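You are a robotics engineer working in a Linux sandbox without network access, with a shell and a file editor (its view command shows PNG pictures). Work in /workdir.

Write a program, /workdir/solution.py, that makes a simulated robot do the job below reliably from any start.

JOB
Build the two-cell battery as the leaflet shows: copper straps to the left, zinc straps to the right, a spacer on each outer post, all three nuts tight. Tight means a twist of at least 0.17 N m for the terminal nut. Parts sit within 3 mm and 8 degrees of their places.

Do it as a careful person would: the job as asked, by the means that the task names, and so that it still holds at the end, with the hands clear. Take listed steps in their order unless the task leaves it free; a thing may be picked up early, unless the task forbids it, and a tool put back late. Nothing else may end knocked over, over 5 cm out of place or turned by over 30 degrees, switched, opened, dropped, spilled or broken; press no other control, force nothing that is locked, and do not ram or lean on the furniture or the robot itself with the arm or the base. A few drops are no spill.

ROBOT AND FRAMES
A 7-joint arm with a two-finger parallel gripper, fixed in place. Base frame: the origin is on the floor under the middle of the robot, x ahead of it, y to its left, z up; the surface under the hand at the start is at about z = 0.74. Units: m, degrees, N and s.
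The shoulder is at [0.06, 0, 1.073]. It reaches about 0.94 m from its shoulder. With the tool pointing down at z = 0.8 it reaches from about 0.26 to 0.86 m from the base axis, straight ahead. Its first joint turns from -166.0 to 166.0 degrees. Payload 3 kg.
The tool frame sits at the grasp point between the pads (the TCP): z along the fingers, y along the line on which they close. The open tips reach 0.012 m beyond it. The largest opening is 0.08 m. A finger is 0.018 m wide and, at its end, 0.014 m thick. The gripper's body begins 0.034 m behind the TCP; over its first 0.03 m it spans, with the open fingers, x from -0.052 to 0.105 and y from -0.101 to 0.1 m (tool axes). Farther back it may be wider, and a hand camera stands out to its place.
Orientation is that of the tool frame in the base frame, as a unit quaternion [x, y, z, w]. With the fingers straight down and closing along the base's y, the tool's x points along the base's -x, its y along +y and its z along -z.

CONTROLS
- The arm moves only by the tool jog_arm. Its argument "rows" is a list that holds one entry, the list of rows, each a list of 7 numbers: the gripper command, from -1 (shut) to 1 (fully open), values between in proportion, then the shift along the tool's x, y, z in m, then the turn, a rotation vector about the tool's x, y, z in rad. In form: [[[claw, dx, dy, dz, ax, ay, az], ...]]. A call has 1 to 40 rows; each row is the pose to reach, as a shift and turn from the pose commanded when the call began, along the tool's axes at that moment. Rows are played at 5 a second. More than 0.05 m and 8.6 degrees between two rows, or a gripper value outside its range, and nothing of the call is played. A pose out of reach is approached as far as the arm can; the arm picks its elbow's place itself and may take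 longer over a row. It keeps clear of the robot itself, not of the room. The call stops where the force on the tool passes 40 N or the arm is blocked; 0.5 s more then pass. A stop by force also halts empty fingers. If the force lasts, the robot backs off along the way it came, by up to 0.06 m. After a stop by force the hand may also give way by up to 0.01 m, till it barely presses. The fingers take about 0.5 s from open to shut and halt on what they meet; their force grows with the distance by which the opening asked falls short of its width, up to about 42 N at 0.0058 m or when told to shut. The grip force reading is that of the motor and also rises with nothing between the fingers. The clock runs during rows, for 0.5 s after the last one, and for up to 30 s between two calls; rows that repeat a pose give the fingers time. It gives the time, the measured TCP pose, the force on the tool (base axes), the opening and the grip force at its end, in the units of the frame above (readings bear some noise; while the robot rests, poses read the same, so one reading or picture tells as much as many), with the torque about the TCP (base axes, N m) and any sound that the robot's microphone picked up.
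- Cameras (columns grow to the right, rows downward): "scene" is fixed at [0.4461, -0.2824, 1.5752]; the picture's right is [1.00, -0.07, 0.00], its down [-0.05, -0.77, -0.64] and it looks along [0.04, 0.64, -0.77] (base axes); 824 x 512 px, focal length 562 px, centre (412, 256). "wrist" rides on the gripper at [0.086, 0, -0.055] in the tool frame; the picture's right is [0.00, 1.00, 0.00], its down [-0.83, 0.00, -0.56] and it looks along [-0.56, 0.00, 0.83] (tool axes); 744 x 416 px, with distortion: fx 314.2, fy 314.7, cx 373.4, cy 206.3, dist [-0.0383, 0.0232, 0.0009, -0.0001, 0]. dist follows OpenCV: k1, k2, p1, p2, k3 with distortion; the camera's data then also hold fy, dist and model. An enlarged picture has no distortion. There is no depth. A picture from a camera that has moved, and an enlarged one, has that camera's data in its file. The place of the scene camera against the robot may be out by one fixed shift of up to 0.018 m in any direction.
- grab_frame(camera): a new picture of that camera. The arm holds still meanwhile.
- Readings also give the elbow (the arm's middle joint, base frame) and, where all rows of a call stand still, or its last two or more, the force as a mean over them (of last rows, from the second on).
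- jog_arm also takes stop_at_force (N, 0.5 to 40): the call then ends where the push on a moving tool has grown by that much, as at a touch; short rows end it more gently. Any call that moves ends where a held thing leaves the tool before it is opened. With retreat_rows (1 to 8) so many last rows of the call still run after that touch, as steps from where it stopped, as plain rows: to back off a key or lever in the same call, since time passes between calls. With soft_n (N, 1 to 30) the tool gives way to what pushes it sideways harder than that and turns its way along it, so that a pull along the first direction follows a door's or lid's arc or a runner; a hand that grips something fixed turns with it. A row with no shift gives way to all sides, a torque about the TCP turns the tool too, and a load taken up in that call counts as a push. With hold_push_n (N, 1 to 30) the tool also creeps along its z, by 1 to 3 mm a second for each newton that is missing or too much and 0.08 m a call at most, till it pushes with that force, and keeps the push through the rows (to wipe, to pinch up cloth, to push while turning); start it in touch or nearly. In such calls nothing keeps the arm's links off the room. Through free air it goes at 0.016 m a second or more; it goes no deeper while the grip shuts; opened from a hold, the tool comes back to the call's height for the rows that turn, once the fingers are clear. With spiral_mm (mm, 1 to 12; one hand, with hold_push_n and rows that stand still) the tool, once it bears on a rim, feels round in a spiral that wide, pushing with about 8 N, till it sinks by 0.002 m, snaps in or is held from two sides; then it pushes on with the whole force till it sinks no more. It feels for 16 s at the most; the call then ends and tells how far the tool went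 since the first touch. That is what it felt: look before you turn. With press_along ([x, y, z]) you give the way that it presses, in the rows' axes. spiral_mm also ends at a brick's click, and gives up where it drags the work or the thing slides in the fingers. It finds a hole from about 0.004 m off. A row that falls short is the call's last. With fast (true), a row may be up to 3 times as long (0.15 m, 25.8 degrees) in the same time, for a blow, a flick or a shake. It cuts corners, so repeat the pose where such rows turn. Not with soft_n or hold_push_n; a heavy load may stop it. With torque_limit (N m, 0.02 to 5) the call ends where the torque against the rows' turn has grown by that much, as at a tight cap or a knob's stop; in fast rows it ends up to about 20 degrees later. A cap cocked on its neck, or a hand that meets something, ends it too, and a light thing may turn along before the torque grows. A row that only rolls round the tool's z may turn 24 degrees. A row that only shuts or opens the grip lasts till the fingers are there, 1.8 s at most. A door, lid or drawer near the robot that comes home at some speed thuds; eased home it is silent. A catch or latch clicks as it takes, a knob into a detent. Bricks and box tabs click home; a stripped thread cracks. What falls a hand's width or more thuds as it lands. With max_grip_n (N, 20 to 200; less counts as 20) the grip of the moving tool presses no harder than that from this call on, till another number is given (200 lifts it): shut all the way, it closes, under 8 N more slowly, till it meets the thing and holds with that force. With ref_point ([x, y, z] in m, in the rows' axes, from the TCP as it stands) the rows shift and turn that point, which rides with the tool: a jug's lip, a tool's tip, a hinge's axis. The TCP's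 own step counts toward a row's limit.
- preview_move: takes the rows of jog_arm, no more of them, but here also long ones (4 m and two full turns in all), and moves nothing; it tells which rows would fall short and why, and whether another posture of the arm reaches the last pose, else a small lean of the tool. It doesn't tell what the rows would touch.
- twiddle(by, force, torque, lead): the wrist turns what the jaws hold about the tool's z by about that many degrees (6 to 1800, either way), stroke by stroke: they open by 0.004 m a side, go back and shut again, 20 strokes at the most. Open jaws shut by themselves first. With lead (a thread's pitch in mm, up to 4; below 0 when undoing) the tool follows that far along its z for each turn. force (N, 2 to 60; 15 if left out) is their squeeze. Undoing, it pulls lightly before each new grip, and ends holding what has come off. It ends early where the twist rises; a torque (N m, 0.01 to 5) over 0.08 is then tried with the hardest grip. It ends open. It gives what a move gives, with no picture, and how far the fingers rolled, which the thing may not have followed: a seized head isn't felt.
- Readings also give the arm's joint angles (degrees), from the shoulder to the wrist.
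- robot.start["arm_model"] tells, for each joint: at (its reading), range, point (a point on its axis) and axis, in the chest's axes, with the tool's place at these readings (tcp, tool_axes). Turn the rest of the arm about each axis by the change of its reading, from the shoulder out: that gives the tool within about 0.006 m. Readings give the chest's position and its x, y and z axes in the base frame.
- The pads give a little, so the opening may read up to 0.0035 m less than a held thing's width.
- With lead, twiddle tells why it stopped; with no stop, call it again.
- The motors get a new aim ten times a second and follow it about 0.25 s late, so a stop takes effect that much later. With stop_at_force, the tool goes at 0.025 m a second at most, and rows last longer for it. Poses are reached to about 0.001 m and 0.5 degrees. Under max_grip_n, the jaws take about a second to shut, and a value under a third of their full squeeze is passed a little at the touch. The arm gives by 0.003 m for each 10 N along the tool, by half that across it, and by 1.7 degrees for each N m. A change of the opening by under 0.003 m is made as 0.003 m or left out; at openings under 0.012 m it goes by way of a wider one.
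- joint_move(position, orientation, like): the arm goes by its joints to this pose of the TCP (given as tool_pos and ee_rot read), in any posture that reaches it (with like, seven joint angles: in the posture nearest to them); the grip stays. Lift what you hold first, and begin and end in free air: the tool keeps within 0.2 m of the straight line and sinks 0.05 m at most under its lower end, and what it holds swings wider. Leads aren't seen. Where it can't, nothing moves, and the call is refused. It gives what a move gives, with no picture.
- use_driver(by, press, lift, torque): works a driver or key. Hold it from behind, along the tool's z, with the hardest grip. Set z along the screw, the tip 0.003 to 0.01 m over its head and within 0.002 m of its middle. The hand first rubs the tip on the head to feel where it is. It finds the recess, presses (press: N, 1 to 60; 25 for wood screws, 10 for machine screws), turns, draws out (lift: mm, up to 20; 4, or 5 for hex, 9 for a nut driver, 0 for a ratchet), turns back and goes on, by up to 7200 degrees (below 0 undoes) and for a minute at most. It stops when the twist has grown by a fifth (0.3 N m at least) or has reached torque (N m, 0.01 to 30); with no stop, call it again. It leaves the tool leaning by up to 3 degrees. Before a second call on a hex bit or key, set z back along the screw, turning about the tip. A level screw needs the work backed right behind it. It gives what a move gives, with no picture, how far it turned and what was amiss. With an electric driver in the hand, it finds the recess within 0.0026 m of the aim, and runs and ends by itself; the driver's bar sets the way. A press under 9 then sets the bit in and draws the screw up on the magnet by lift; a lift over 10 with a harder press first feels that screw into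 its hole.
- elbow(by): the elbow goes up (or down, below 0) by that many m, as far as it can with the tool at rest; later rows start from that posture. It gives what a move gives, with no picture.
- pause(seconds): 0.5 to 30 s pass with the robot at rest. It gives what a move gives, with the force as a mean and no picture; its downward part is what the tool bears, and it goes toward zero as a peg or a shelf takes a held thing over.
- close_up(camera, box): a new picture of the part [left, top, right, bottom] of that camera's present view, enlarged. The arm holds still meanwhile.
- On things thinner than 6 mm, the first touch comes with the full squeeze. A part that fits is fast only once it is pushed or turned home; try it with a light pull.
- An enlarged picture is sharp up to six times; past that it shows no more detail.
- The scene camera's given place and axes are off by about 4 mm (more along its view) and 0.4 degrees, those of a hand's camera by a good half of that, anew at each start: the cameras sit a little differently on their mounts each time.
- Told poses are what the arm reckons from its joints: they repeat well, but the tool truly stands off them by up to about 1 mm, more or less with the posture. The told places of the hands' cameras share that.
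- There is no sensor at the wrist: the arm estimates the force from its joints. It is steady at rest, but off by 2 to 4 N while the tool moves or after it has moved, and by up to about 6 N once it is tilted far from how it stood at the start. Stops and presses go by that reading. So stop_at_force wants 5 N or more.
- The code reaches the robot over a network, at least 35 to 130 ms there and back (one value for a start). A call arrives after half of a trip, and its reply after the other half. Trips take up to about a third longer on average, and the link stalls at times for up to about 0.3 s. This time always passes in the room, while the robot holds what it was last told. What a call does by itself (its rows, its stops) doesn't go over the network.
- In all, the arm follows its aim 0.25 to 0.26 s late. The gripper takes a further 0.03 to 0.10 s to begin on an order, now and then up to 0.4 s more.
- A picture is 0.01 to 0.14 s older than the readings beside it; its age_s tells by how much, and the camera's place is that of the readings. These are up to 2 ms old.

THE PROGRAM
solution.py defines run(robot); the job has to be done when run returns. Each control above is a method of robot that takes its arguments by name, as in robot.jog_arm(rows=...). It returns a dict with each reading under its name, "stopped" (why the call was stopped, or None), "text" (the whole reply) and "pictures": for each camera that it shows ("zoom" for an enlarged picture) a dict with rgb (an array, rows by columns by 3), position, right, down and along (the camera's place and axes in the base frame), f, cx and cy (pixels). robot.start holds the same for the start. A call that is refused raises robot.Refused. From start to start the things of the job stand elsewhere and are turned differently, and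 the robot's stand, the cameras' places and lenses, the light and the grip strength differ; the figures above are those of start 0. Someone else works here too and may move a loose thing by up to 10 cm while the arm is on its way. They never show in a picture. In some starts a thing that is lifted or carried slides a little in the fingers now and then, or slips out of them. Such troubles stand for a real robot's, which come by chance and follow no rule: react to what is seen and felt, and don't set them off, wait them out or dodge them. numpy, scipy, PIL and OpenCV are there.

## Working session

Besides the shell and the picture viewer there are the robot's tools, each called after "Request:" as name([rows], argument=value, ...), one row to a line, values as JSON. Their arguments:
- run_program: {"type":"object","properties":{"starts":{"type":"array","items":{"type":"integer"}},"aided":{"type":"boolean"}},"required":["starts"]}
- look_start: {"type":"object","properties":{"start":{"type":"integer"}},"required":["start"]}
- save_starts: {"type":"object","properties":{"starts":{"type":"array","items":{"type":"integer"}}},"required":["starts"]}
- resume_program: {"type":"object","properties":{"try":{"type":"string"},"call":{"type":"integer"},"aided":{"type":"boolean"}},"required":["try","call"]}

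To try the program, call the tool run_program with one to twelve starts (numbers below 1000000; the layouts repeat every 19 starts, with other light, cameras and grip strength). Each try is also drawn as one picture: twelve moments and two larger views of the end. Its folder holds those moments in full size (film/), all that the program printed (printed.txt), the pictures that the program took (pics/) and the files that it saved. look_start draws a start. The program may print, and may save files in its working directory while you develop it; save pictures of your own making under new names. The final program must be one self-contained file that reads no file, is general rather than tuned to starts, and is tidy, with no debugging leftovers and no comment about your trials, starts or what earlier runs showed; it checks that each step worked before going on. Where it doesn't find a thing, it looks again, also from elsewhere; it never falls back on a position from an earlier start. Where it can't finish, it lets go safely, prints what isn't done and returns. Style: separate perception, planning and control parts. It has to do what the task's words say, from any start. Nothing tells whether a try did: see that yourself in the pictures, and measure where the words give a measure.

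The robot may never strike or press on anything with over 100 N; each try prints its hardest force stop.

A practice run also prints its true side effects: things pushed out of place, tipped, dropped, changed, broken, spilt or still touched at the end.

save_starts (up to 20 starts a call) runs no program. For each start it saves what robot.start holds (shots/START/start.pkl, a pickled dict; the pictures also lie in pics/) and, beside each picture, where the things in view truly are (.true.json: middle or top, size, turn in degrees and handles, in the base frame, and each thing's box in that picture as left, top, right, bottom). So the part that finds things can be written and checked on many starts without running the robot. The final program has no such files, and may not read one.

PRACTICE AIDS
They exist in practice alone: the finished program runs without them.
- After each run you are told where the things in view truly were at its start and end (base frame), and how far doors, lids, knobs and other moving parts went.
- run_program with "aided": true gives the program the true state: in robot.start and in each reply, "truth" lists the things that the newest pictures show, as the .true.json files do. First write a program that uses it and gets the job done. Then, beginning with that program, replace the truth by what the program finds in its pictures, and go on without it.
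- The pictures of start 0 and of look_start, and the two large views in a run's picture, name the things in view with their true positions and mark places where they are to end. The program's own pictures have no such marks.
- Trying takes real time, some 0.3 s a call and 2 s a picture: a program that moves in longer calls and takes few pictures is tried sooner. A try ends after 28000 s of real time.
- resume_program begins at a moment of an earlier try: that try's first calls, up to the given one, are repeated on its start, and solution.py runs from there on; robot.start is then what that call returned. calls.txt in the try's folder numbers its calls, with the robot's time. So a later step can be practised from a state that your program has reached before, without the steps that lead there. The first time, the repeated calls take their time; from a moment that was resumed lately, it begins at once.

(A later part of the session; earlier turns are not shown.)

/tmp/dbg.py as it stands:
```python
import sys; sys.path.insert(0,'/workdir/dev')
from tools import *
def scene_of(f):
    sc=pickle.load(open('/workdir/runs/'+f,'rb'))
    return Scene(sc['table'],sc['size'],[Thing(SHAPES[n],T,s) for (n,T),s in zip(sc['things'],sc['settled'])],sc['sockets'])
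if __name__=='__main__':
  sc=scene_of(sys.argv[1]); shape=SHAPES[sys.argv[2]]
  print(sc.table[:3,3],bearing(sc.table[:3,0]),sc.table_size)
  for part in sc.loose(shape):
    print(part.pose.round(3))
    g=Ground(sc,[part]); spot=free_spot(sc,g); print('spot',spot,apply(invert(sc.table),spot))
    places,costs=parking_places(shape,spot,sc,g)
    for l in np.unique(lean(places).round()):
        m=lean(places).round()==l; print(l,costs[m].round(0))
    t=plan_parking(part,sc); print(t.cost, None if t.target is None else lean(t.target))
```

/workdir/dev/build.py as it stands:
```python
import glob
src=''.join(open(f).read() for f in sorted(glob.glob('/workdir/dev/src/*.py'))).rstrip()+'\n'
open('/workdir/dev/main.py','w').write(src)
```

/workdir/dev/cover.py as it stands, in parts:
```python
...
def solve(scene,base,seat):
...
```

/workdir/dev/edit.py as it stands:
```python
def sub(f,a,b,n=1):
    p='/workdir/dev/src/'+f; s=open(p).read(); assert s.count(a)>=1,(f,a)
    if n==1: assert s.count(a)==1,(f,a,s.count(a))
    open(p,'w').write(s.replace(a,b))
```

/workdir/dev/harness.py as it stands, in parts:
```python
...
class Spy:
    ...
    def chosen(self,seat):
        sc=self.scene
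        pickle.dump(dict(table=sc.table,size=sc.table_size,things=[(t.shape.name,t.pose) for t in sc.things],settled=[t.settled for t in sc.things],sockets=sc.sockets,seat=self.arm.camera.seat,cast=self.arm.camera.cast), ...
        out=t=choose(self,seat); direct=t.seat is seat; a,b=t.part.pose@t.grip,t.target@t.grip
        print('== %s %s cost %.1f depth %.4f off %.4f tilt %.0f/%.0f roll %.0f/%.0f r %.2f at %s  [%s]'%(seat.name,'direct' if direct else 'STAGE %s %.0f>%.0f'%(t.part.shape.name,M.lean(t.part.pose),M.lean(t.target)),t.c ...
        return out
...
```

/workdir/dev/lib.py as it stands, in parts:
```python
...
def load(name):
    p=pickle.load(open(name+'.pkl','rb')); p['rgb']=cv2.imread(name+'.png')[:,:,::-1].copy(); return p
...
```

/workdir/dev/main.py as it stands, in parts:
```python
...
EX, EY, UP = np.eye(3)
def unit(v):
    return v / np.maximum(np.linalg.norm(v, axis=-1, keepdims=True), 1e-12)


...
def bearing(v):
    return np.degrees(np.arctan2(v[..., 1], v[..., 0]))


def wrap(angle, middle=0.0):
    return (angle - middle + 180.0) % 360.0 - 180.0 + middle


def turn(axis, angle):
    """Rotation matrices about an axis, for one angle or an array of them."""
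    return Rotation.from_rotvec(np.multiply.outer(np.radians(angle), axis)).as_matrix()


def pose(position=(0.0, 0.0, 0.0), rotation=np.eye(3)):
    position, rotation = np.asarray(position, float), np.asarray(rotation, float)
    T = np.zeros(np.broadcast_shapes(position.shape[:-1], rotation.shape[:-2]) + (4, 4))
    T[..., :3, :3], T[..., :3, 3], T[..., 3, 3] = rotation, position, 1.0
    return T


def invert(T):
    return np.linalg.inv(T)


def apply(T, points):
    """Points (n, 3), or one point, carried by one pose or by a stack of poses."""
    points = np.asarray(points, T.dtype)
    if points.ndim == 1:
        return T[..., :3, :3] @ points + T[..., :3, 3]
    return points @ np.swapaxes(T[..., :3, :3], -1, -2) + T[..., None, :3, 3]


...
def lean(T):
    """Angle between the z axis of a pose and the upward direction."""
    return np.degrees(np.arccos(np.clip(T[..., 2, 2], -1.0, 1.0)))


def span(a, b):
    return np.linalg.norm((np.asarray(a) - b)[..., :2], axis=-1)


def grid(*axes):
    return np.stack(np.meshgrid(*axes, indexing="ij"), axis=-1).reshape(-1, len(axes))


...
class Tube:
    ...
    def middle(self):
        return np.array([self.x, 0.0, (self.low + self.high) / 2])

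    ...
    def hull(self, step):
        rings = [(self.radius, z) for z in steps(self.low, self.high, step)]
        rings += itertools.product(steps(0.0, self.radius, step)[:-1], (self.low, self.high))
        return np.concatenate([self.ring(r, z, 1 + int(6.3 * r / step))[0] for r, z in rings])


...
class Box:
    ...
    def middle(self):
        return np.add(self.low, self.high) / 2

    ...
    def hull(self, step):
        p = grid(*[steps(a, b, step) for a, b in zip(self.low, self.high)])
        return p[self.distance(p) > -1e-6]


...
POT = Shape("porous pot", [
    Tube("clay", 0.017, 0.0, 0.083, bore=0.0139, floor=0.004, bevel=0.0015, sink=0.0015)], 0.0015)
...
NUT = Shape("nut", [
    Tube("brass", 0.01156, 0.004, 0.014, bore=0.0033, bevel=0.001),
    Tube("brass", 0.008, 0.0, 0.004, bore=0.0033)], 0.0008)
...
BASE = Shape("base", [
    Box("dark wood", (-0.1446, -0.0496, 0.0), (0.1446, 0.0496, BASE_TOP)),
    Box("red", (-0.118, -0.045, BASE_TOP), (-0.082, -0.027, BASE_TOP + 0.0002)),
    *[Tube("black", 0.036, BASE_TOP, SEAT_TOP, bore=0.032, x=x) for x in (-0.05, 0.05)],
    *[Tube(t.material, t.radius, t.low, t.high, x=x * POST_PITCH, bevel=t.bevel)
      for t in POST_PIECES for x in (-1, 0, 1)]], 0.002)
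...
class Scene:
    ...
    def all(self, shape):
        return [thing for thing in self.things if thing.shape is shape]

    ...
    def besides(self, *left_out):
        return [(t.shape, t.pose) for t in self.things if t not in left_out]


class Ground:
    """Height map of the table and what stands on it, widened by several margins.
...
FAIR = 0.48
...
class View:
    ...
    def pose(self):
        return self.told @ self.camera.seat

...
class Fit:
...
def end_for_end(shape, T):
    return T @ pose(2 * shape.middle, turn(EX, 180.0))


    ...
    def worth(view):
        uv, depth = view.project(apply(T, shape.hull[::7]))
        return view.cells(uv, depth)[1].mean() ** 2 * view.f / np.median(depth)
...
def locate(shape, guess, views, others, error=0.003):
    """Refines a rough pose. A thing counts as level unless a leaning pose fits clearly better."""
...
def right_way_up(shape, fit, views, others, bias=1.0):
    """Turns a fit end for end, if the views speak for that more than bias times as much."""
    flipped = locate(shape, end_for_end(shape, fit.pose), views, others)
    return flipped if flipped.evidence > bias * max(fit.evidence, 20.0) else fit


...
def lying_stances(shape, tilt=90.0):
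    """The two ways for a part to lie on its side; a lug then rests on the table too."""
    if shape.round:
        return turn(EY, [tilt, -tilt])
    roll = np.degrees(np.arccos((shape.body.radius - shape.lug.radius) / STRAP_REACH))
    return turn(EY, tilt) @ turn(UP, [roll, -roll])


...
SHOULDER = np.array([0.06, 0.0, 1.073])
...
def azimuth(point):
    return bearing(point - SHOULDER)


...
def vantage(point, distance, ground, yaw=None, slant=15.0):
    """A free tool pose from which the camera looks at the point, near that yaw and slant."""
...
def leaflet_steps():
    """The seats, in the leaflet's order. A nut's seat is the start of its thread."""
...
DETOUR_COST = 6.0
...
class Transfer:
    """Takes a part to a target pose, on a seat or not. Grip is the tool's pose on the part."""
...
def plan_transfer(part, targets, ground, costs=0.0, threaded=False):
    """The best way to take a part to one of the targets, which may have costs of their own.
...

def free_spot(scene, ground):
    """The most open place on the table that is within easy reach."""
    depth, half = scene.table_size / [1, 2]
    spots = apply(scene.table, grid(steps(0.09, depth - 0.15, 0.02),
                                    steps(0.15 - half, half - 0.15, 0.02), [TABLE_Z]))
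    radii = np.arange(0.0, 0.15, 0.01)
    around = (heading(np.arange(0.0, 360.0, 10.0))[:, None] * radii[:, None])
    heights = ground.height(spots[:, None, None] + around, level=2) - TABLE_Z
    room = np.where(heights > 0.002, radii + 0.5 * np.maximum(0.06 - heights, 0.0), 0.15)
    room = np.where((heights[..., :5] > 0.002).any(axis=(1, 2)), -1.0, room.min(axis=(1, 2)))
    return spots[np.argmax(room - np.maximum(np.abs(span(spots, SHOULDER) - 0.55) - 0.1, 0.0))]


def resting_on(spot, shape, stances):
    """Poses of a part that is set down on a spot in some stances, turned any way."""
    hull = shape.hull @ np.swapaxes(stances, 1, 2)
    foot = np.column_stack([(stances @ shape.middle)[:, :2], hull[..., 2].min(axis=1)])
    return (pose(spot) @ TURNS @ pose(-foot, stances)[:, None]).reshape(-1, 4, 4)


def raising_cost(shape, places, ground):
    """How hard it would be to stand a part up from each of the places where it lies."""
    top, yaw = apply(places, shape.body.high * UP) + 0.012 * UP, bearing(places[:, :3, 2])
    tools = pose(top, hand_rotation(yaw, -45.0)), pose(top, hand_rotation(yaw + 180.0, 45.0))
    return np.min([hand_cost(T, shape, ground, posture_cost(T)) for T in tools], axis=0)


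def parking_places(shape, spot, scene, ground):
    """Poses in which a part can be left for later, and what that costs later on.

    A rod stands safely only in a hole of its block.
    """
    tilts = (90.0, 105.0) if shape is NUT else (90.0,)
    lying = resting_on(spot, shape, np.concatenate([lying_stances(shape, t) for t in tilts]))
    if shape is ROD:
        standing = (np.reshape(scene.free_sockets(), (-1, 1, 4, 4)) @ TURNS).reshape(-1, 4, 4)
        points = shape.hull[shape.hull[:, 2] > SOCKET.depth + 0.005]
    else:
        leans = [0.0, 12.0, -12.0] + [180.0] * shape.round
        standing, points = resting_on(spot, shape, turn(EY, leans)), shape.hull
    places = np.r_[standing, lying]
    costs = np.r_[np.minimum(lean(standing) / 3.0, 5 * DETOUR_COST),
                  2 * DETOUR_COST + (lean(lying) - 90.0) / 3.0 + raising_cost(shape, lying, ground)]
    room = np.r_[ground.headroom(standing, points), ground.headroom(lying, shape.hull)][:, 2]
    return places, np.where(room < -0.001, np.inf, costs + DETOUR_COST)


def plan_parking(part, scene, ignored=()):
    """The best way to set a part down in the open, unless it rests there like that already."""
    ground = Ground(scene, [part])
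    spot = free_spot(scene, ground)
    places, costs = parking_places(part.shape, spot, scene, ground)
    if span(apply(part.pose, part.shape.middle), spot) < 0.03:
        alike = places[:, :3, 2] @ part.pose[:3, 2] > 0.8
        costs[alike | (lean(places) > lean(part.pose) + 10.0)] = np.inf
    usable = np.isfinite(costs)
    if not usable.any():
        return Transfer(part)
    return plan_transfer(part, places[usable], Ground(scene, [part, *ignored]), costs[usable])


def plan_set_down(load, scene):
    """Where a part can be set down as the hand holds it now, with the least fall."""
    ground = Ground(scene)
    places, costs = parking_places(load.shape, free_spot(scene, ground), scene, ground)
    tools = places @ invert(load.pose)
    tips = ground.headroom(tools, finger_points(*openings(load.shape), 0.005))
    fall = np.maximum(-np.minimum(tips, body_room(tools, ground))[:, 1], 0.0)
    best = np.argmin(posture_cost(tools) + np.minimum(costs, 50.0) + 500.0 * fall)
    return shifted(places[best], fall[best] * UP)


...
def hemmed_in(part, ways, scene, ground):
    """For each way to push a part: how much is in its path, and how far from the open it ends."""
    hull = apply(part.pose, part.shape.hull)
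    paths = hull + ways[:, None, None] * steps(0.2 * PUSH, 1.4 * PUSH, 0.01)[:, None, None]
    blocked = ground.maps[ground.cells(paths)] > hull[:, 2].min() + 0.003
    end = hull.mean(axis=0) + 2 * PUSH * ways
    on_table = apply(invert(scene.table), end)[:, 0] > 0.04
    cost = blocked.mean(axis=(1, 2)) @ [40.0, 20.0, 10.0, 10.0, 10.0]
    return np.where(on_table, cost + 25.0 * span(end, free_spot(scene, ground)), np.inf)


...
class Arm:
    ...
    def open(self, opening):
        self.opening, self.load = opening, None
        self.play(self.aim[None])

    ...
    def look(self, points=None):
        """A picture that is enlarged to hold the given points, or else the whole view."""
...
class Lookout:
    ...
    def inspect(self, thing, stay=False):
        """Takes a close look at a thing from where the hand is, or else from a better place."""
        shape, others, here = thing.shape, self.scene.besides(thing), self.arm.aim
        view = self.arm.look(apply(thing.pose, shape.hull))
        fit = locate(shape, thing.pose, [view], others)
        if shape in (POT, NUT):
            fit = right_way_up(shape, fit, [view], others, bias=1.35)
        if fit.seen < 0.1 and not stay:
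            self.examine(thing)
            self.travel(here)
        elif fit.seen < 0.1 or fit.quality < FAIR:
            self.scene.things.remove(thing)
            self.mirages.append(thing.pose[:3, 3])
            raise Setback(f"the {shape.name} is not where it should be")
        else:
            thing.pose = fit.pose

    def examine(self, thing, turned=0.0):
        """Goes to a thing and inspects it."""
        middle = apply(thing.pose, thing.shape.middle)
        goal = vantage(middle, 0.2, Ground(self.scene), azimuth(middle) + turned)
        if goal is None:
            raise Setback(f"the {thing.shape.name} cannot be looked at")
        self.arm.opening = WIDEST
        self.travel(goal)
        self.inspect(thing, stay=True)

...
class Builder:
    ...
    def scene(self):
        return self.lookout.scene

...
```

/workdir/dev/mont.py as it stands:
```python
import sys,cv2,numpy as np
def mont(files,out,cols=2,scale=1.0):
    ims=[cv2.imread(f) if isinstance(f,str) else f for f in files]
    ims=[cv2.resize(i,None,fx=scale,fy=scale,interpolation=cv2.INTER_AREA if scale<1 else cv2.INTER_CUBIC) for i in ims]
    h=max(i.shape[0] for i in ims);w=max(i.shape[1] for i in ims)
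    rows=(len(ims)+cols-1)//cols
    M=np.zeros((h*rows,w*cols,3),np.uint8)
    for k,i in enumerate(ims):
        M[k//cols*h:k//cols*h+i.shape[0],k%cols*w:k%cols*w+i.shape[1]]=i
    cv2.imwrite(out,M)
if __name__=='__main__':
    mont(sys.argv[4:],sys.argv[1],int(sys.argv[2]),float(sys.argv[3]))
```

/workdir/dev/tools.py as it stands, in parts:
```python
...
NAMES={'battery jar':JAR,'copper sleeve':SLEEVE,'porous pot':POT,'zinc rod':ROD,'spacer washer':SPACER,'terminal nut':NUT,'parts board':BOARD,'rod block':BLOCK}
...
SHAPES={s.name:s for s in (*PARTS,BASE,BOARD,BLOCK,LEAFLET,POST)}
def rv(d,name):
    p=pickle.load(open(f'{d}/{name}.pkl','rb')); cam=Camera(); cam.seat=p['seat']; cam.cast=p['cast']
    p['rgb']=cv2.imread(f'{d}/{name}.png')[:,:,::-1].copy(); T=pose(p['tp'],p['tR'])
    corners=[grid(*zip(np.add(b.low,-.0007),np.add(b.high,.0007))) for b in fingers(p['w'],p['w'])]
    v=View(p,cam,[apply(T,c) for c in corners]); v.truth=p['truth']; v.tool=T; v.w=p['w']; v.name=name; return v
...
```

```bash
cd /workdir; cat > /tmp/wayup.py <<'E'
import sys; sys.path.insert(0,'/workdir/dev')
from tools import *
import os
rows=[]
for d in sorted(glob.glob('/workdir/runs/0[12]*')):
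    if not os.path.exists(d+'/fits.pkl'): continue
    seen=set()
    try: fits=pickle.load(open(d+'/fits.pkl','rb'))
    except Exception: continue
    for k,s,vs,g,T,q,se,o in fits:
        if k!='locate' or s not in('porous pot','nut') or len(vs)!=1 or q<0.4 or (s,vs[0]) in seen: continue
        if not (20<lean(T)<160 or lean(g)>160): continue
        if lean(T)>160 and (s,vs[0],'up') in seen: continue
        seen.add((s,vs[0]))
        try: v=rv(d,vs[0])
        except Exception: continue
        sh=SHAPES[s]; oo=[(SHAPES[n],P) for n,P in o]
        c=[t for t in v.truth or [] if NAMES.get(t['name']) is sh]
        if not c: continue
        t=min(c,key=lambda t:np.linalg.norm(apply(T,sh.middle)-t['centre']))
        if t['tilt']<10: continue
        a=locate(sh,T,[v],oo); b=locate(sh,end_for_end(sh,a.pose),[v],oo)
        print(d[-12:],vs[0],s,'tilt',t['tilt'],'lean %.0f'%lean(a.pose),'q %.2f n %d | %.2f n %d  ratio %.2f'%(a.quality,a.count,b.quality,b.count,b.evidence/max(a.evidence,20)),'mouth to eye %.2f'%(a.pose[:3,2]@unit(v.eye-a.pose[:3,3])))
E
python /tmp/wayup.py
```

```text
/013_start43 v051 nut tilt 28 lean 28 q 0.81 n 424 | 0.49 n 497  ratio 0.05 mouth to eye 0.83
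/013_start47 v087 nut tilt 90 lean 90 q 0.77 n 468 | 0.62 n 428  ratio 0.44 mouth to eye -0.56
/013_start47 v089 nut tilt 90 lean 90 q 0.77 n 478 | 0.59 n 438  ratio 0.36 mouth to eye -0.53
/013_start47 v090 nut tilt 90 lean 90 q 0.89 n 362 | 0.71 n 343  ratio 0.54 mouth to eye 0.10
s/014_start6 v030 porous pot tilt 90 lean 90 q 0.92 n 247 | 0.59 n 435  ratio 0.44 mouth to eye -0.32
s/014_start6 v033 porous pot tilt 90 lean 90 q 0.94 n 247 | 0.59 n 437  ratio 0.43 mouth to eye -0.35
s/014_start6 v035 porous pot tilt 90 lean 89 q 0.87 n 248 | 0.59 n 439  ratio 0.50 mouth to eye -0.36
s/014_start6 v036 porous pot tilt 90 lean 90 q 0.85 n 277 | 0.92 n 217  ratio 0.93 mouth to eye 0.46
/020_start63 v039 porous pot tilt 90 lean 90 q 0.78 n 261 | 0.80 n 229  ratio 0.93 mouth to eye 0.34
/020_start63 v043 porous pot tilt 90 lean 89 q 0.79 n 233 | 0.73 n 232  ratio 0.82 mouth to eye 0.21
/020_start63 v046 porous pot tilt 90 lean 92 q 0.80 n 326 | 0.82 n 224  ratio 0.74 mouth to eye 0.39
/020_start63 v049 porous pot tilt 90 lean 88 q 0.84 n 226 | 0.76 n 326  ratio 1.11 mouth to eye 0.03
/020_start63 v052 porous pot tilt 90 lean 91 q 0.72 n 325 | 0.87 n 214  ratio 1.08 mouth to eye 0.50
/020_start65 v044 porous pot tilt 90 lean 89 q 0.79 n 229 | 0.80 n 225  ratio 1.00 mouth to eye 0.33
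/020_start65 v047 porous pot tilt 90 lean 90 q 0.44 n 501 | 0.77 n 239  ratio 3.51 mouth to eye 0.96
/020_start65 v048 porous pot tilt 90 lean 89 q 0.78 n 280 | 0.87 n 215  ratio 1.02 mouth to eye 0.51
/020_start65 v049 porous pot tilt 90 lean 91 q 0.43 n 500 | 0.75 n 237  ratio 3.18 mouth to eye 0.97
/020_start65 v050 porous pot tilt 90 lean 89 q 0.79 n 280 | 0.89 n 215  ratio 1.00 mouth to eye 0.51
/020_start65 v051 porous pot tilt 90 lean 90 q 0.44 n 499 | 0.76 n 237  ratio 3.30 mouth to eye 0.97
/020_start65 v052 porous pot tilt 90 lean 90 q 0.77 n 280 | 0.87 n 216  ratio 1.02 mouth to eye 0.48
/020_start68 v039 porous pot tilt 85 lean 85 q 0.84 n 247 | 0.56 n 436  ratio 0.39 mouth to eye -0.32
/020_start68 v041 porous pot tilt 90 lean 89 q 0.85 n 248 | 0.59 n 437  ratio 0.52 mouth to eye -0.31
/020_start68 v042 porous pot tilt 90 lean 90 q 0.86 n 434 | 0.88 n 249  ratio 0.60 mouth to eye 0.67
/020_start68 v075 nut tilt 90 lean 90 q 0.77 n 433 | 0.54 n 548  ratio 0.28 mouth to eye 0.93
/020_start68 v078 nut tilt 180 lean 180 q 0.71 n 504 | 0.63 n 424  ratio 0.55 mouth to eye -0.80
/020_start68 v079 nut tilt 180 lean 179 q 0.80 n 516 | 0.60 n 396  ratio 0.27 mouth to eye -0.99
/020_start68 v081 nut tilt 90 lean 90 q 0.69 n 547 | 0.74 n 431  ratio 0.98 mouth to eye -0.90
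/020_start68 v082 nut tilt 90 lean 90 q 0.82 n 467 | 0.42 n 361  ratio -0.13 mouth to eye 0.20
/020_start68 v085 nut tilt 180 lean 180 q 0.67 n 502 | 0.57 n 424  ratio 0.38 mouth to eye -0.79
/020_start68 v086 nut tilt 180 lean 179 q 0.75 n 516 | 0.61 n 405  ratio 0.38 mouth to eye -0.99
/020_start68 v088 nut tilt 90 lean 90 q 0.69 n 547 | 0.75 n 433  ratio 1.01 mouth to eye -0.90
/020_start68 v089 nut tilt 90 lean 90 q 0.75 n 434 | 0.68 n 550  ratio 0.96 mouth to eye 0.93
/020_start68 v091 nut tilt 180 lean 179 q 0.75 n 543 | 0.57 n 426  ratio 0.27 mouth to eye -0.99
/020_start68 v092 nut tilt 180 lean 179 q 0.77 n 516 | 0.61 n 411  ratio 0.36 mouth to eye -0.99
/020_start68 v094 nut tilt 90 lean 90 q 0.70 n 547 | 0.74 n 432  ratio 0.95 mouth to eye -0.90
/020_start68 v095 nut tilt 90 lean 90 q 0.82 n 470 | 0.44 n 351  ratio -0.10 mouth to eye 0.19
/021_start59 v033 porous pot tilt 78 lean 78 q 0.85 n 221 | 0.79 n 236  ratio 0.88 mouth to eye 0.10
/021_start59 v035 porous pot tilt 90 lean 90 q 0.85 n 220 | 0.76 n 238  ratio 0.81 mouth to eye 0.09
/021_start59 v039 porous pot tilt 90 lean 90 q 0.80 n 421 | 0.86 n 264  ratio 0.75 mouth to eye 0.55
/021_start61 v030 porous pot tilt 48 lean 48 q 0.89 n 493 | 0.94 n 231  ratio 0.52 mouth to eye 0.98
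/021_start65 v033 porous pot tilt 90 lean 90 q 0.44 n 501 | 0.77 n 238  ratio 3.43 mouth to eye 0.96
/021_start65 v034 porous pot tilt 90 lean 89 q 0.81 n 231 | 0.83 n 221  ratio 1.03 mouth to eye 0.40
/021_start65 v037 porous pot tilt 90 lean 91 q 0.44 n 501 | 0.76 n 239  ratio 3.38 mouth to eye 0.96
/021_start65 v038 porous pot tilt 90 lean 88 q 0.74 n 280 | 0.87 n 215  ratio 1.18 mouth to eye 0.51
026_start132 v032 porous pot tilt 90 lean 91 q 0.91 n 216 | 0.84 n 279  ratio 1.08 mouth to eye 0.04
026_start132 v033 porous pot tilt 90 lean 89 q 0.66 n 423 | 0.85 n 260  ratio 1.29 mouth to eye 0.60
026_start132 v035 porous pot tilt 180 lean 179 q 0.84 n 260 | 0.64 n 423  ratio 0.71 mouth to eye -0.11
026_start132 v036 porous pot tilt 180 lean 180 q 0.84 n 244 | 0.50 n 497  ratio 0.13 mouth to eye -0.79
026_start132 v037 porous pot tilt 180 lean 179 q 0.81 n 214 | 0.72 n 280  ratio 0.94 mouth to eye 0.01
026_start132 v039 porous pot tilt 90 lean 90 q 0.89 n 214 | 0.63 n 323  ratio 0.56 mouth to eye 0.01
026_start132 v040 porous pot tilt 90 lean 90 q 0.80 n 423 | 0.82 n 262  ratio 0.64 mouth to eye 0.58
026_start132 v045 porous pot tilt 90 lean 91 q 0.92 n 216 | 0.84 n 279  ratio 1.06 mouth to eye 0.03
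026_start132 v046 porous pot tilt 90 lean 89 q 0.65 n 425 | 0.85 n 261  ratio 1.32 mouth to eye 0.60
026_start132 v048 porous pot tilt 180 lean 179 q 0.84 n 261 | 0.64 n 425  ratio 0.70 mouth to eye -0.12
026_start132 v049 porous pot tilt 180 lean 180 q 0.84 n 245 | 0.50 n 497  ratio 0.13 mouth to eye -0.79
026_start132 v050 porous pot tilt 180 lean 179 q 0.83 n 214 | 0.72 n 278  ratio 0.92 mouth to eye 0.01
026_start132 v052 porous pot tilt 90 lean 90 q 0.89 n 214 | 0.65 n 322  ratio 0.62 mouth to eye 0.02
026_start132 v053 porous pot tilt 90 lean 90 q 0.80 n 421 | 0.83 n 261  ratio 0.67 mouth to eye 0.57
028_start138 v050 nut tilt 28 lean 28 q 0.79 n 424 | 0.49 n 497  ratio 0.02 mouth to eye 0.82
028_start142 v060 nut tilt 90 lean 90 q 0.76 n 477 | 0.62 n 437  ratio 0.44 mouth to eye -0.54
028_start142 v062 nut tilt 90 lean 90 q 0.74 n 474 | 0.60 n 433  ratio 0.41 mouth to eye -0.55
028_start142 v063 nut tilt 90 lean 90 q 0.84 n 471 | 0.40 n 362  ratio -0.17 mouth to eye 0.18
029_start158 v033 porous pot tilt 90 lean 90 q 0.51 n 503 | 0.93 n 241  ratio 5.47 mouth to eye 0.94
029_start158 v034 porous pot tilt 90 lean 88 q 0.73 n 279 | 0.87 n 220  ratio 1.25 mouth to eye 0.46
029_start158 v037 porous pot tilt 90 lean 91 q 0.73 n 327 | 0.84 n 214  ratio 0.95 mouth to eye 0.52
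029_start158 v040 porous pot tilt 90 lean 90 q 0.87 n 432 | 0.89 n 248  ratio 0.61 mouth to eye 0.66
029_start167 v036 porous pot tilt 90 lean 89 q 0.67 n 431 | 0.90 n 248  ratio 1.28 mouth to eye 0.66
029_start167 v038 porous pot tilt 180 lean 178 q 0.57 n 155 | 0.57 n 280  ratio 1.31 mouth to eye -0.23
029_start167 v039 porous pot tilt 180 lean 179 q 0.87 n 146 | 0.41 n 395  ratio -0.46 mouth to eye -0.74
029_start167 v040 porous pot tilt 180 lean 179 q 0.87 n 154 | 0.42 n 420  ratio -0.45 mouth to eye -0.79
029_start167 v042 porous pot tilt 179 lean 180 q 0.92 n 244 | 0.53 n 506  ratio 0.23 mouth to eye -0.81
029_start167 v043 porous pot tilt 179 lean 180 q 0.95 n 237 | 0.47 n 499  ratio -0.06 mouth to eye -0.94
029_start167 v046 porous pot tilt 180 lean 180 q 0.92 n 244 | 0.54 n 490  ratio 0.27 mouth to eye -0.76
029_start167 v048 porous pot tilt 180 lean 180 q 0.92 n 244 | 0.53 n 490  ratio 0.24 mouth to eye -0.76
029_start167 v049 porous pot tilt 180 lean 180 q 0.96 n 236 | 0.46 n 498  ratio -0.07 mouth to eye -0.94
029_start167 v059 porous pot tilt 180 lean 180 q 0.89 n 244 | 0.52 n 491  ratio 0.21 mouth to eye -0.77
029_start167 v061 porous pot tilt 180 lean 180 q 0.92 n 244 | 0.53 n 490  ratio 0.24 mouth to eye -0.77
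029_start167 v062 porous pot tilt 180 lean 180 q 0.96 n 236 | 0.46 n 498  ratio -0.07 mouth to eye -0.94
029_start167 v065 porous pot tilt 180 lean 180 q 0.92 n 245 | 0.53 n 491  ratio 0.25 mouth to eye -0.76
029_start167 v067 porous pot tilt 180 lean 180 q 0.92 n 245 | 0.53 n 492  ratio 0.23 mouth to eye -0.77
029_start167 v068 porous pot tilt 180 lean 180 q 0.95 n 236 | 0.46 n 498  ratio -0.09 mouth to eye -0.95
029_start167 v071 porous pot tilt 180 lean 180 q 0.92 n 245 | 0.54 n 492  ratio 0.26 mouth to eye -0.77
029_start167 v073 porous pot tilt 180 lean 180 q 0.92 n 245 | 0.54 n 492  ratio 0.25 mouth to eye -0.77
029_start167 v074 porous pot tilt 180 lean 180 q 0.96 n 237 | 0.47 n 499  ratio -0.05 mouth to eye -0.94
029_start167 v084 porous pot tilt 180 lean 180 q 0.92 n 245 | 0.54 n 492  ratio 0.28 mouth to eye -0.77
029_start167 v086 porous pot tilt 180 lean 180 q 0.92 n 244 | 0.53 n 491  ratio 0.23 mouth to eye -0.77
029_start167 v087 porous pot tilt 180 lean 180 q 0.96 n 237 | 0.47 n 499  ratio -0.04 mouth to eye -0.94
029_start167 v097 porous pot tilt 180 lean 180 q 0.92 n 244 | 0.54 n 490  ratio 0.25 mouth to eye -0.76
029_start167 v099 porous pot tilt 180 lean 180 q 0.92 n 244 | 0.53 n 490  ratio 0.25 mouth to eye -0.76
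029_start167 v100 porous pot tilt 180 lean 180 q 0.96 n 237 | 0.46 n 499  ratio -0.08 mouth to eye -0.94
029_start167 v103 porous pot tilt 180 lean 180 q 0.91 n 244 | 0.53 n 490  ratio 0.23 mouth to eye -0.76
029_start167 v105 porous pot tilt 180 lean 180 q 0.92 n 244 | 0.53 n 490  ratio 0.23 mouth to eye -0.77
029_start167 v106 porous pot tilt 180 lean 180 q 0.96 n 237 | 0.46 n 499  ratio -0.08 mouth to eye -0.94
029_start167 v109 porous pot tilt 180 lean 180 q 0.92 n 244 | 0.53 n 490  ratio 0.24 mouth to eye -0.76
029_start167 v111 porous pot tilt 180 lean 180 q 0.92 n 244 | 0.54 n 490  ratio 0.25 mouth to eye -0.77
029_start167 v112 porous pot tilt 180 lean 180 q 0.96 n 236 | 0.46 n 498  ratio -0.07 mouth to eye -0.94
029_start167 v115 porous pot tilt 180 lean 180 q 0.91 n 245 | 0.54 n 492  ratio 0.27 mouth to eye -0.77
029_start167 v117 porous pot tilt 180 lean 180 q 0.92 n 245 | 0.54 n 492  ratio 0.25 mouth to eye -0.77
029_start167 v118 porous pot tilt 180 lean 180 q 0.95 n 237 | 0.47 n 498  ratio -0.06 mouth to eye -0.95
029_start167 v128 porous pot tilt 180 lean 180 q 0.92 n 244 | 0.54 n 490  ratio 0.28 mouth to eye -0.76
029_start167 v130 porous pot tilt 180 lean 180 q 0.92 n 244 | 0.54 n 492  ratio 0.25 mouth to eye -0.77
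029_start167 v131 porous pot tilt 180 lean 180 q 0.95 n 237 | 0.47 n 499  ratio -0.06 mouth to eye -0.94
029_start167 v134 porous pot tilt 180 lean 180 q 0.92 n 244 | 0.54 n 490  ratio 0.28 mouth to eye -0.76
029_start167 v136 porous pot tilt 180 lean 180 q 0.91 n 244 | 0.53 n 490  ratio 0.25 mouth to eye -0.77
029_start167 v137 porous pot tilt 180 lean 180 q 0.95 n 236 | 0.46 n 498  ratio -0.07 mouth to eye -0.94
029_start167 v140 porous pot tilt 180 lean 180 q 0.92 n 244 | 0.54 n 491  ratio 0.29 mouth to eye -0.77
029_start167 v142 porous pot tilt 180 lean 180 q 0.91 n 244 | 0.53 n 490  ratio 0.24 mouth to eye -0.76
029_start167 v143 porous pot tilt 180 lean 180 q 0.95 n 237 | 0.46 n 499  ratio -0.08 mouth to eye -0.94
029_start167 v146 porous pot tilt 180 lean 180 q 0.91 n 244 | 0.54 n 490  ratio 0.28 mouth to eye -0.77
029_start167 v148 porous pot tilt 180 lean 180 q 0.91 n 244 | 0.53 n 490  ratio 0.23 mouth to eye -0.77
029_start168 v030 porous pot tilt 90 lean 89 q 0.84 n 222 | 0.81 n 239  ratio 0.99 mouth to eye 0.13
```

```bash
cd /workdir/dev; python - <<'E'
from edit import sub
sub('45_grasps.py','''def free_spot(scene, ground):
    """The most open place on the table that is within easy reach."""
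''','''def free_spots(scene, ground, count=4):
    """The most open places on the table that are within easy reach, the best first."""
''')
sub('45_grasps.py','''    return spots[np.argmax(room - np.maximum(np.abs(span(spots, SHOULDER) - 0.55) - 0.1, 0.0))]
''','''    worth, chosen = room - np.maximum(np.abs(span(spots, SHOULDER) - 0.55) - 0.1, 0.0), []
    while len(chosen) < count:
        chosen.append(spots[worth.argmax()])
        worth[span(spots, chosen[-1]) < 0.08] = -np.inf
    return chosen
''')
sub('45_grasps.py','''    A rod stands safely only in a hole of its block.
    """
    tilts = (90.0, 105.0) if shape is NUT else (90.0,)
    lying = resting_on(spot, shape, np.concatenate([lying_stances(shape, t) for t in tilts]))
''','''    A rod stands safely only in a hole of its block. A part that is laid down a little askew
    settles by itself.
    """
    askew = grid([0.0, 15.0] if shape is NUT else [0.0],
                 [0.0, -25.0, 25.0, -50.0, 50.0] if shape.lug else [0.0])
    lying = resting_on(spot, shape, np.concatenate(
        [lying_stances(shape, 90.0 + tilt) @ turn(UP, roll) for tilt, roll in askew]))
    settling = np.repeat(np.abs(askew) @ [1 / 3, 1 / 8], len(lying) // len(askew))
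''')
sub('45_grasps.py','''                  2 * DETOUR_COST + (lean(lying) - 90.0) / 3.0 + raising_cost(shape, lying, ground)]
''','''                  2 * DETOUR_COST + settling + raising_cost(shape, lying, ground)]
''')
sub('45_grasps.py','''    ground = Ground(scene, [part])
    spot = free_spot(scene, ground)
    places, costs = parking_places(part.shape, spot, scene, ground)
    if span(apply(part.pose, part.shape.middle), spot) < 0.03:
        alike = places[:, :3, 2] @ part.pose[:3, 2] > 0.8
        costs[alike | (lean(places) > lean(part.pose) + 10.0)] = np.inf
    usable = np.isfinite(costs)
    if not usable.any():
        return Transfer(part)
    return plan_transfer(part, places[usable], Ground(scene, [part, *ignored]), costs[usable])
''','''    ground, for_hand = Ground(scene, [part]), Ground(scene, [part, *ignored])
    best, parked = Transfer(part), False
    for spot in free_spots(scene, ground):
        places, costs = parking_places(part.shape, spot, scene, ground)
        parked |= span(apply(part.pose, part.shape.middle), spot) < 0.03
        if parked:
            alike = places[:, :3, 2] @ part.pose[:3, 2] > 0.8
            costs[alike | (lean(places) > lean(part.pose) + 10.0)] = np.inf
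        usable = costs < best.cost
        if usable.any():
            option = plan_transfer(part, places[usable], for_hand, costs[usable])
            best = min(best, option, key=lambda transfer: transfer.cost)
        if best.cost < 5 * DETOUR_COST:
            break
    return best
''')
sub('45_grasps.py','''parking_places(load.shape, free_spot(scene, ground), scene, ground)''','''parking_places(load.shape, free_spots(scene, ground)[0], scene, ground)''')
sub('45_grasps.py','''    """For each way to push a part: how much is in its path, and how far from the open it ends."""
''','''    """For each way to push a part: how much is in its path, and how far from the open it ends.

    No push may take it toward the table's near edge, or out to the end of the arm's reach.
    """
''')
sub('45_grasps.py','''    cost = blocked.mean(axis=(1, 2)) @ [40.0, 20.0, 10.0, 10.0, 10.0]
    return np.where(on_table, cost + 25.0 * span(end, free_spot(scene, ground)), np.inf)
''','''    in_reach = span(end, SHOULDER) < max(span(hull.mean(axis=0), SHOULDER) + 0.015, 0.75)
    cost = (blocked.mean(axis=(1, 2)) @ [40.0, 20.0, 10.0, 10.0, 10.0]
            + 25.0 * span(end, free_spots(scene, ground)[0]))
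    return np.where(on_table & in_reach, cost, np.inf)
''')

sub('60_lookout.py','''        """Takes a close look at a thing from where the hand is, or else from a better place."""
        shape, others, here = thing.shape, self.scene.besides(thing), self.arm.aim
        view = self.arm.look(apply(thing.pose, shape.hull))
        fit = locate(shape, thing.pose, [view], others)
        if shape in (POT, NUT):
            fit = right_way_up(shape, fit, [view], others, bias=1.35)
        if fit.seen < 0.1 and not stay:
''','''        """Takes a close look at a thing from where the hand is, or else from a better place.

        Only a look at one of its ends tells for sure where a pot has its mouth.
        """
        shape, others, here = thing.shape, self.scene.besides(thing), self.arm.aim
        view = self.arm.look(apply(thing.pose, shape.hull))
        fit = locate(shape, thing.pose, [view], others)
        end_on = abs(unit(apply(invert(fit.pose), view.eye) - shape.middle)[2]) > 0.45
        if shape in (POT, NUT):
            fit = right_way_up(shape, fit, [view], others, 1.0 if shape is POT and end_on else 1.35)
        unsure = fit.seen < 0.1 or (shape is POT and fit.quality >= FAIR and not end_on)
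        if unsure and not stay:
''')
sub('60_lookout.py','''        middle = apply(thing.pose, thing.shape.middle)
        goal = vantage(middle, 0.2, Ground(self.scene), azimuth(middle) + turned)
''','''        middle = apply(thing.pose, thing.shape.middle)
        yaw, slant = azimuth(middle) + turned, 15.0
        if thing.shape is POT and abs(lean(thing.pose) - 90.0) < 40.0:
            yaw, slant = yaw + wrap(2 * (bearing(thing.pose[:3, 2]) - yaw), 60.0) / 2, 45.0
        goal = vantage(middle, 0.2, Ground(self.scene), yaw, slant)
''')
E
cd ..; python dev/build.py; awk 'length>100' dev/main.py; grep -n "free_spot(" dev/src/*.py
cat > /tmp/dbg2.py <<'E'
import sys; sys.path.insert(0,'/tmp'); sys.path.insert(0,'/workdir/dev')
from dbg import *
from cover import solve
for f,name,idx in (('029_start167/scene_178.pkl','porous pot',5),('029_start167/scene_163.pkl','porous pot',5),('029_start152/scene_198.pkl','zinc rod',9),('029_start152/scene_211.pkl','zinc rod',9)):
    sc=scene_of(f); t0=time.time()
    print(f,solve(sc,sc.all(BASE)[0],leaflet_steps()[idx]),'%.0f s'%(time.time()-t0))
E
python /tmp/dbg2.py
```

```text
029_start167/scene_178.pkl (['p180>90(25)', 'p90>0(12)', 'S0>0(1)'], True) 16 s
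029_start167/scene_163.pkl (['p179>90(32)', 'p90>0(12)', 'S0>0(1)'], True) 13 s
029_start152/scene_198.pkl (['p90>90(25)', 'S90>0(11)'], True) 6 s
029_start152/scene_211.pkl (['p90>90(25)', 'S90>0(11)'], True) 5 s
```

```bash
cd /workdir/dev; python - <<'E'
from edit import sub
sub('60_lookout.py','''            yaw, slant = yaw + wrap(2 * (bearing(thing.pose[:3, 2]) - yaw), 60.0) / 2, 45.0
''','''            ends = bearing(thing.pose[:3, 2]) + np.array([0.0, 180.0])
            yaw, slant = ends[np.abs(wrap(ends - yaw)).argmin()], 45.0
''')
E
cd ..; python dev/build.py; cat > /tmp/wayup2.py <<'E'
import sys; sys.path.insert(0,'/workdir/dev')
from tools import *
import os
cv2.setNumThreads(1)
rows=[]
for d in sorted(glob.glob('/workdir/runs/0[12]*'))[int(sys.argv[1])::2]:
    if not os.path.exists(d+'/fits.pkl'): continue
    seen=set()
    try: fits=pickle.load(open(d+'/fits.pkl','rb'))
    except Exception: continue
    for k,s,vs,g,T,q,se,o in fits:
        if k!='locate' or s!='porous pot' or len(vs)!=1 or q<0.4 or vs[0] in seen or lean(T)>20: continue
        seen.add(vs[0])
        try: v=rv(d,vs[0])
        except Exception: continue
        if v.f<320: continue
        sh=POT; oo=[(SHAPES[n],P) for n,P in o]
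        c=[t for t in v.truth or [] if NAMES.get(t['name']) is sh]
        if not c: continue
        t=min(c,key=lambda t:np.linalg.norm(apply(T,sh.middle)-t['centre']))
        if t['tilt']>10: continue
        a=locate(sh,T,[v],oo); b=locate(sh,end_for_end(sh,a.pose),[v],oo)
        e=abs(unit(apply(invert(a.pose),v.eye)-sh.middle)[2]); r=b.evidence/max(a.evidence,20); rows.append((e,r))
        if r>0.72 or e<0.55: print(d[-12:],vs[0],'q %.2f n %d | %.2f n %d  ratio %.2f'%(a.quality,a.count,b.quality,b.count,r),'end_on %.2f'%e)
rows=np.array(rows); print(len(rows),np.percentile(rows[:,1],[5,50,95,100]))
E
python /tmp/wayup2.py 0 > /tmp/w0.txt & python /tmp/wayup2.py 1; wait; cat /tmp/w0.txt
```

```text
s/014_start6 v038 q 0.86 n 265 | 0.91 n 216  ratio 0.92 end_on 0.22
/020_start63 v054 q 0.89 n 324 | 0.88 n 216  ratio 0.65 end_on 0.27
/021_start65 v040 q 0.78 n 269 | 0.82 n 216  ratio 0.92 end_on 0.24
026_start132 v027 q 0.83 n 425 | 0.85 n 254  ratio 0.64 end_on 0.41
026_start132 v029 q 0.84 n 426 | 0.86 n 249  ratio 0.61 end_on 0.43
026_start132 v030 q 0.78 n 74 | 0.74 n 94  ratio 1.11 end_on 0.28
026_start132 v042 q 0.83 n 426 | 0.86 n 248  ratio 0.63 end_on 0.43
026_start132 v043 q 0.78 n 75 | 0.75 n 92  ratio 1.08 end_on 0.29
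026_start132 v055 q 0.81 n 423 | 0.84 n 256  ratio 0.66 end_on 0.38
028_start151 v027 q 0.84 n 425 | 0.87 n 261  ratio 0.67 end_on 0.39
028_start151 v029 q 0.84 n 425 | 0.88 n 261  ratio 0.69 end_on 0.38
029_start168 v032 q 0.80 n 270 | 0.85 n 218  ratio 0.94 end_on 0.23
123 [0.455  0.5318 0.6647 1.1117]
/013_start56 v027 q 0.82 n 422 | 0.85 n 262  ratio 0.67 end_on 0.37
/013_start56 v029 q 0.80 n 421 | 0.77 n 265  ratio 0.56 end_on 0.34
/020_start65 v054 q 0.77 n 264 | 0.82 n 217  ratio 0.97 end_on 0.23
/020_start68 v044 q 0.79 n 253 | 0.84 n 104  ratio 0.48 end_on 0.52
025_start113 v010 q 0.78 n 425 | 0.82 n 258  ratio 0.69 end_on 0.39
025_start113 v012 q 0.68 n 425 | 0.73 n 249  ratio 0.72 end_on 0.39
029_start158 v042 q 0.80 n 256 | 0.85 n 104  ratio 0.46 end_on 0.53
106 [0.4623 0.5273 0.5993 0.9683]
```

```bash
cd /workdir; cat > /tmp/wayup3.py <<'E'
import sys; sys.path.insert(0,'/workdir/dev')
from tools import *
import os
cv2.setNumThreads(1)
rows=[]
for d in sorted(glob.glob('/workdir/runs/0[12]*')):
    if not os.path.exists(d+'/fits.pkl'): continue
    seen=set()
    try: fits=pickle.load(open(d+'/fits.pkl','rb'))
    except Exception: continue
    for k,s,vs,g,T,q,se,o in fits:
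        if k!='locate' or s!='porous pot' or len(vs)!=1 or q<0.4 or vs[0] in seen: continue
        seen.add(vs[0])
        p=pickle.load(open(f'{d}/{vs[0]}.pkl','rb'))
        if p['f']<320: continue
        eye=apply(invert(T),p['position'])-POT.middle
        m=(abs(eye[2])-POT.middle[2])/np.linalg.norm(eye)
        if m>0.36: continue
        v=rv(d,vs[0]); oo=[(SHAPES[n],P) for n,P in o]
        a=locate(POT,T,[v],oo); b=locate(POT,end_for_end(POT,a.pose),[v],oo)
        if a.count<b.count: a,b=b,a
        rows.append((m,'%s %s lean %3.0f  q %.2f n %d | %.2f n %d  ratio %.2f'%(d[-12:],vs[0],lean(T),a.quality,a.count,b.quality,b.count,b.evidence/max(a.evidence,20))))
for m,s in sorted(rows): print('%.2f'%m,s)
E
python /tmp/wayup3.py
```

```text
-0.24 /020_start65 v044 lean  89  q 0.79 n 229 | 0.80 n 225  ratio 1.00
-0.20 /020_start63 v043 lean  89  q 0.79 n 233 | 0.73 n 232  ratio 0.82
-0.16 029_start168 v030 lean  89  q 0.81 n 239 | 0.84 n 222  ratio 1.01
-0.14 /021_start65 v034 lean  89  q 0.81 n 231 | 0.83 n 221  ratio 1.03
-0.09 /021_start59 v033 lean  78  q 0.79 n 236 | 0.85 n 221  ratio 1.13
-0.09 /021_start59 v035 lean  90  q 0.76 n 238 | 0.85 n 220  ratio 1.23
-0.08 /020_start63 v039 lean  90  q 0.78 n 261 | 0.80 n 229  ratio 0.93
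-0.07 029_start168 v032 lean 179  q 0.80 n 270 | 0.85 n 218  ratio 0.94
-0.05 /020_start65 v054 lean   0  q 0.77 n 264 | 0.82 n 217  ratio 0.97
-0.05 029_start158 v034 lean  88  q 0.73 n 279 | 0.87 n 220  ratio 1.25
-0.05 s/014_start6 v038 lean   0  q 0.86 n 265 | 0.91 n 216  ratio 0.92
-0.05 /021_start65 v040 lean   0  q 0.78 n 269 | 0.82 n 216  ratio 0.92
-0.04 026_start132 v032 lean  91  q 0.84 n 279 | 0.91 n 216  ratio 0.93
-0.04 026_start132 v037 lean 180  q 0.72 n 280 | 0.81 n 214  ratio 1.06
-0.03 026_start132 v050 lean 180  q 0.72 n 278 | 0.83 n 214  ratio 1.09
-0.03 s/014_start6 v036 lean  89  q 0.85 n 277 | 0.92 n 217  ratio 0.93
-0.03 026_start132 v045 lean  91  q 0.84 n 279 | 0.92 n 216  ratio 0.94
-0.02 026_start132 v052 lean  90  q 0.65 n 322 | 0.89 n 214  ratio 1.60
-0.02 /020_start65 v052 lean  89  q 0.77 n 280 | 0.87 n 216  ratio 1.02
-0.02 /021_start65 v038 lean  89  q 0.74 n 280 | 0.87 n 215  ratio 1.18
-0.01 026_start132 v039 lean  90  q 0.63 n 323 | 0.89 n 214  ratio 1.79
-0.01 /020_start63 v049 lean  88  q 0.76 n 326 | 0.84 n 226  ratio 0.90
-0.01 /020_start65 v048 lean  89  q 0.78 n 280 | 0.87 n 215  ratio 1.02
-0.01 /020_start65 v050 lean  89  q 0.79 n 280 | 0.89 n 215  ratio 1.00
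-0.01 /020_start63 v054 lean   0  q 0.89 n 324 | 0.88 n 216  ratio 0.65
0.01 026_start132 v043 lean 179  q 0.75 n 92 | 0.78 n 75  ratio 0.92
0.02 029_start158 v037 lean  91  q 0.73 n 327 | 0.84 n 214  ratio 0.95
0.02 026_start132 v030 lean 179  q 0.78 n 93 | 0.80 n 76  ratio 0.87
0.04 026_start132 v040 lean  92  q 0.80 n 423 | 0.82 n 262  ratio 0.64
0.05 /020_start63 v052 lean  88  q 0.72 n 325 | 0.87 n 214  ratio 1.08
0.05 /020_start63 v046 lean  89  q 0.80 n 326 | 0.82 n 224  ratio 0.74
0.06 /021_start59 v039 lean  91  q 0.80 n 421 | 0.86 n 264  ratio 0.75
0.06 /013_start56 v029 lean   0  q 0.80 n 421 | 0.77 n 265  ratio 0.56
0.08 026_start132 v053 lean  90  q 0.80 n 421 | 0.83 n 261  ratio 0.67
0.09 /013_start56 v027 lean   0  q 0.82 n 422 | 0.85 n 262  ratio 0.67
0.09 026_start132 v055 lean   0  q 0.81 n 423 | 0.84 n 256  ratio 0.66
0.09 026_start132 v033 lean  89  q 0.66 n 423 | 0.85 n 260  ratio 1.29
0.09 026_start132 v046 lean  89  q 0.65 n 425 | 0.85 n 261  ratio 1.32
0.09 026_start132 v035 lean   1  q 0.64 n 423 | 0.84 n 260  ratio 1.42
0.10 026_start132 v048 lean   1  q 0.64 n 425 | 0.84 n 261  ratio 1.44
0.13 025_start113 v010 lean   0  q 0.78 n 425 | 0.82 n 258  ratio 0.69
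0.13 025_start113 v012 lean   0  q 0.68 n 425 | 0.73 n 249  ratio 0.72
0.13 026_start132 v027 lean   0  q 0.83 n 425 | 0.85 n 254  ratio 0.64
0.14 028_start151 v029 lean   0  q 0.84 n 425 | 0.88 n 261  ratio 0.69
0.14 026_start132 v042 lean   0  q 0.83 n 426 | 0.86 n 248  ratio 0.63
0.14 028_start151 v027 lean   0  q 0.84 n 425 | 0.87 n 261  ratio 0.67
0.15 026_start132 v029 lean   0  q 0.84 n 426 | 0.86 n 249  ratio 0.61
0.23 029_start167 v038 lean   0  q 0.58 n 290 | 0.57 n 155  ratio 0.45
0.24 029_start158 v040 lean  90  q 0.87 n 432 | 0.89 n 248  ratio 0.61
0.24 /020_start68 v042 lean  89  q 0.86 n 434 | 0.88 n 249  ratio 0.60
0.24 029_start167 v036 lean  89  q 0.67 n 431 | 0.90 n 248  ratio 1.28
0.25 /020_start68 v044 lean   0  q 0.79 n 253 | 0.84 n 104  ratio 0.48
0.26 029_start158 v042 lean   0  q 0.80 n 256 | 0.85 n 104  ratio 0.46
0.27 s/014_start6 v030 lean  91  q 0.59 n 435 | 0.92 n 247  ratio 2.28
0.29 /020_start68 v041 lean  89  q 0.59 n 437 | 0.85 n 248  ratio 1.92
0.29 /020_start68 v039 lean  85  q 0.56 n 436 | 0.84 n 247  ratio 2.55
0.30 s/014_start6 v033 lean  90  q 0.59 n 437 | 0.94 n 247  ratio 2.32
0.30 s/014_start6 v035 lean  89  q 0.59 n 439 | 0.87 n 248  ratio 2.00
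```

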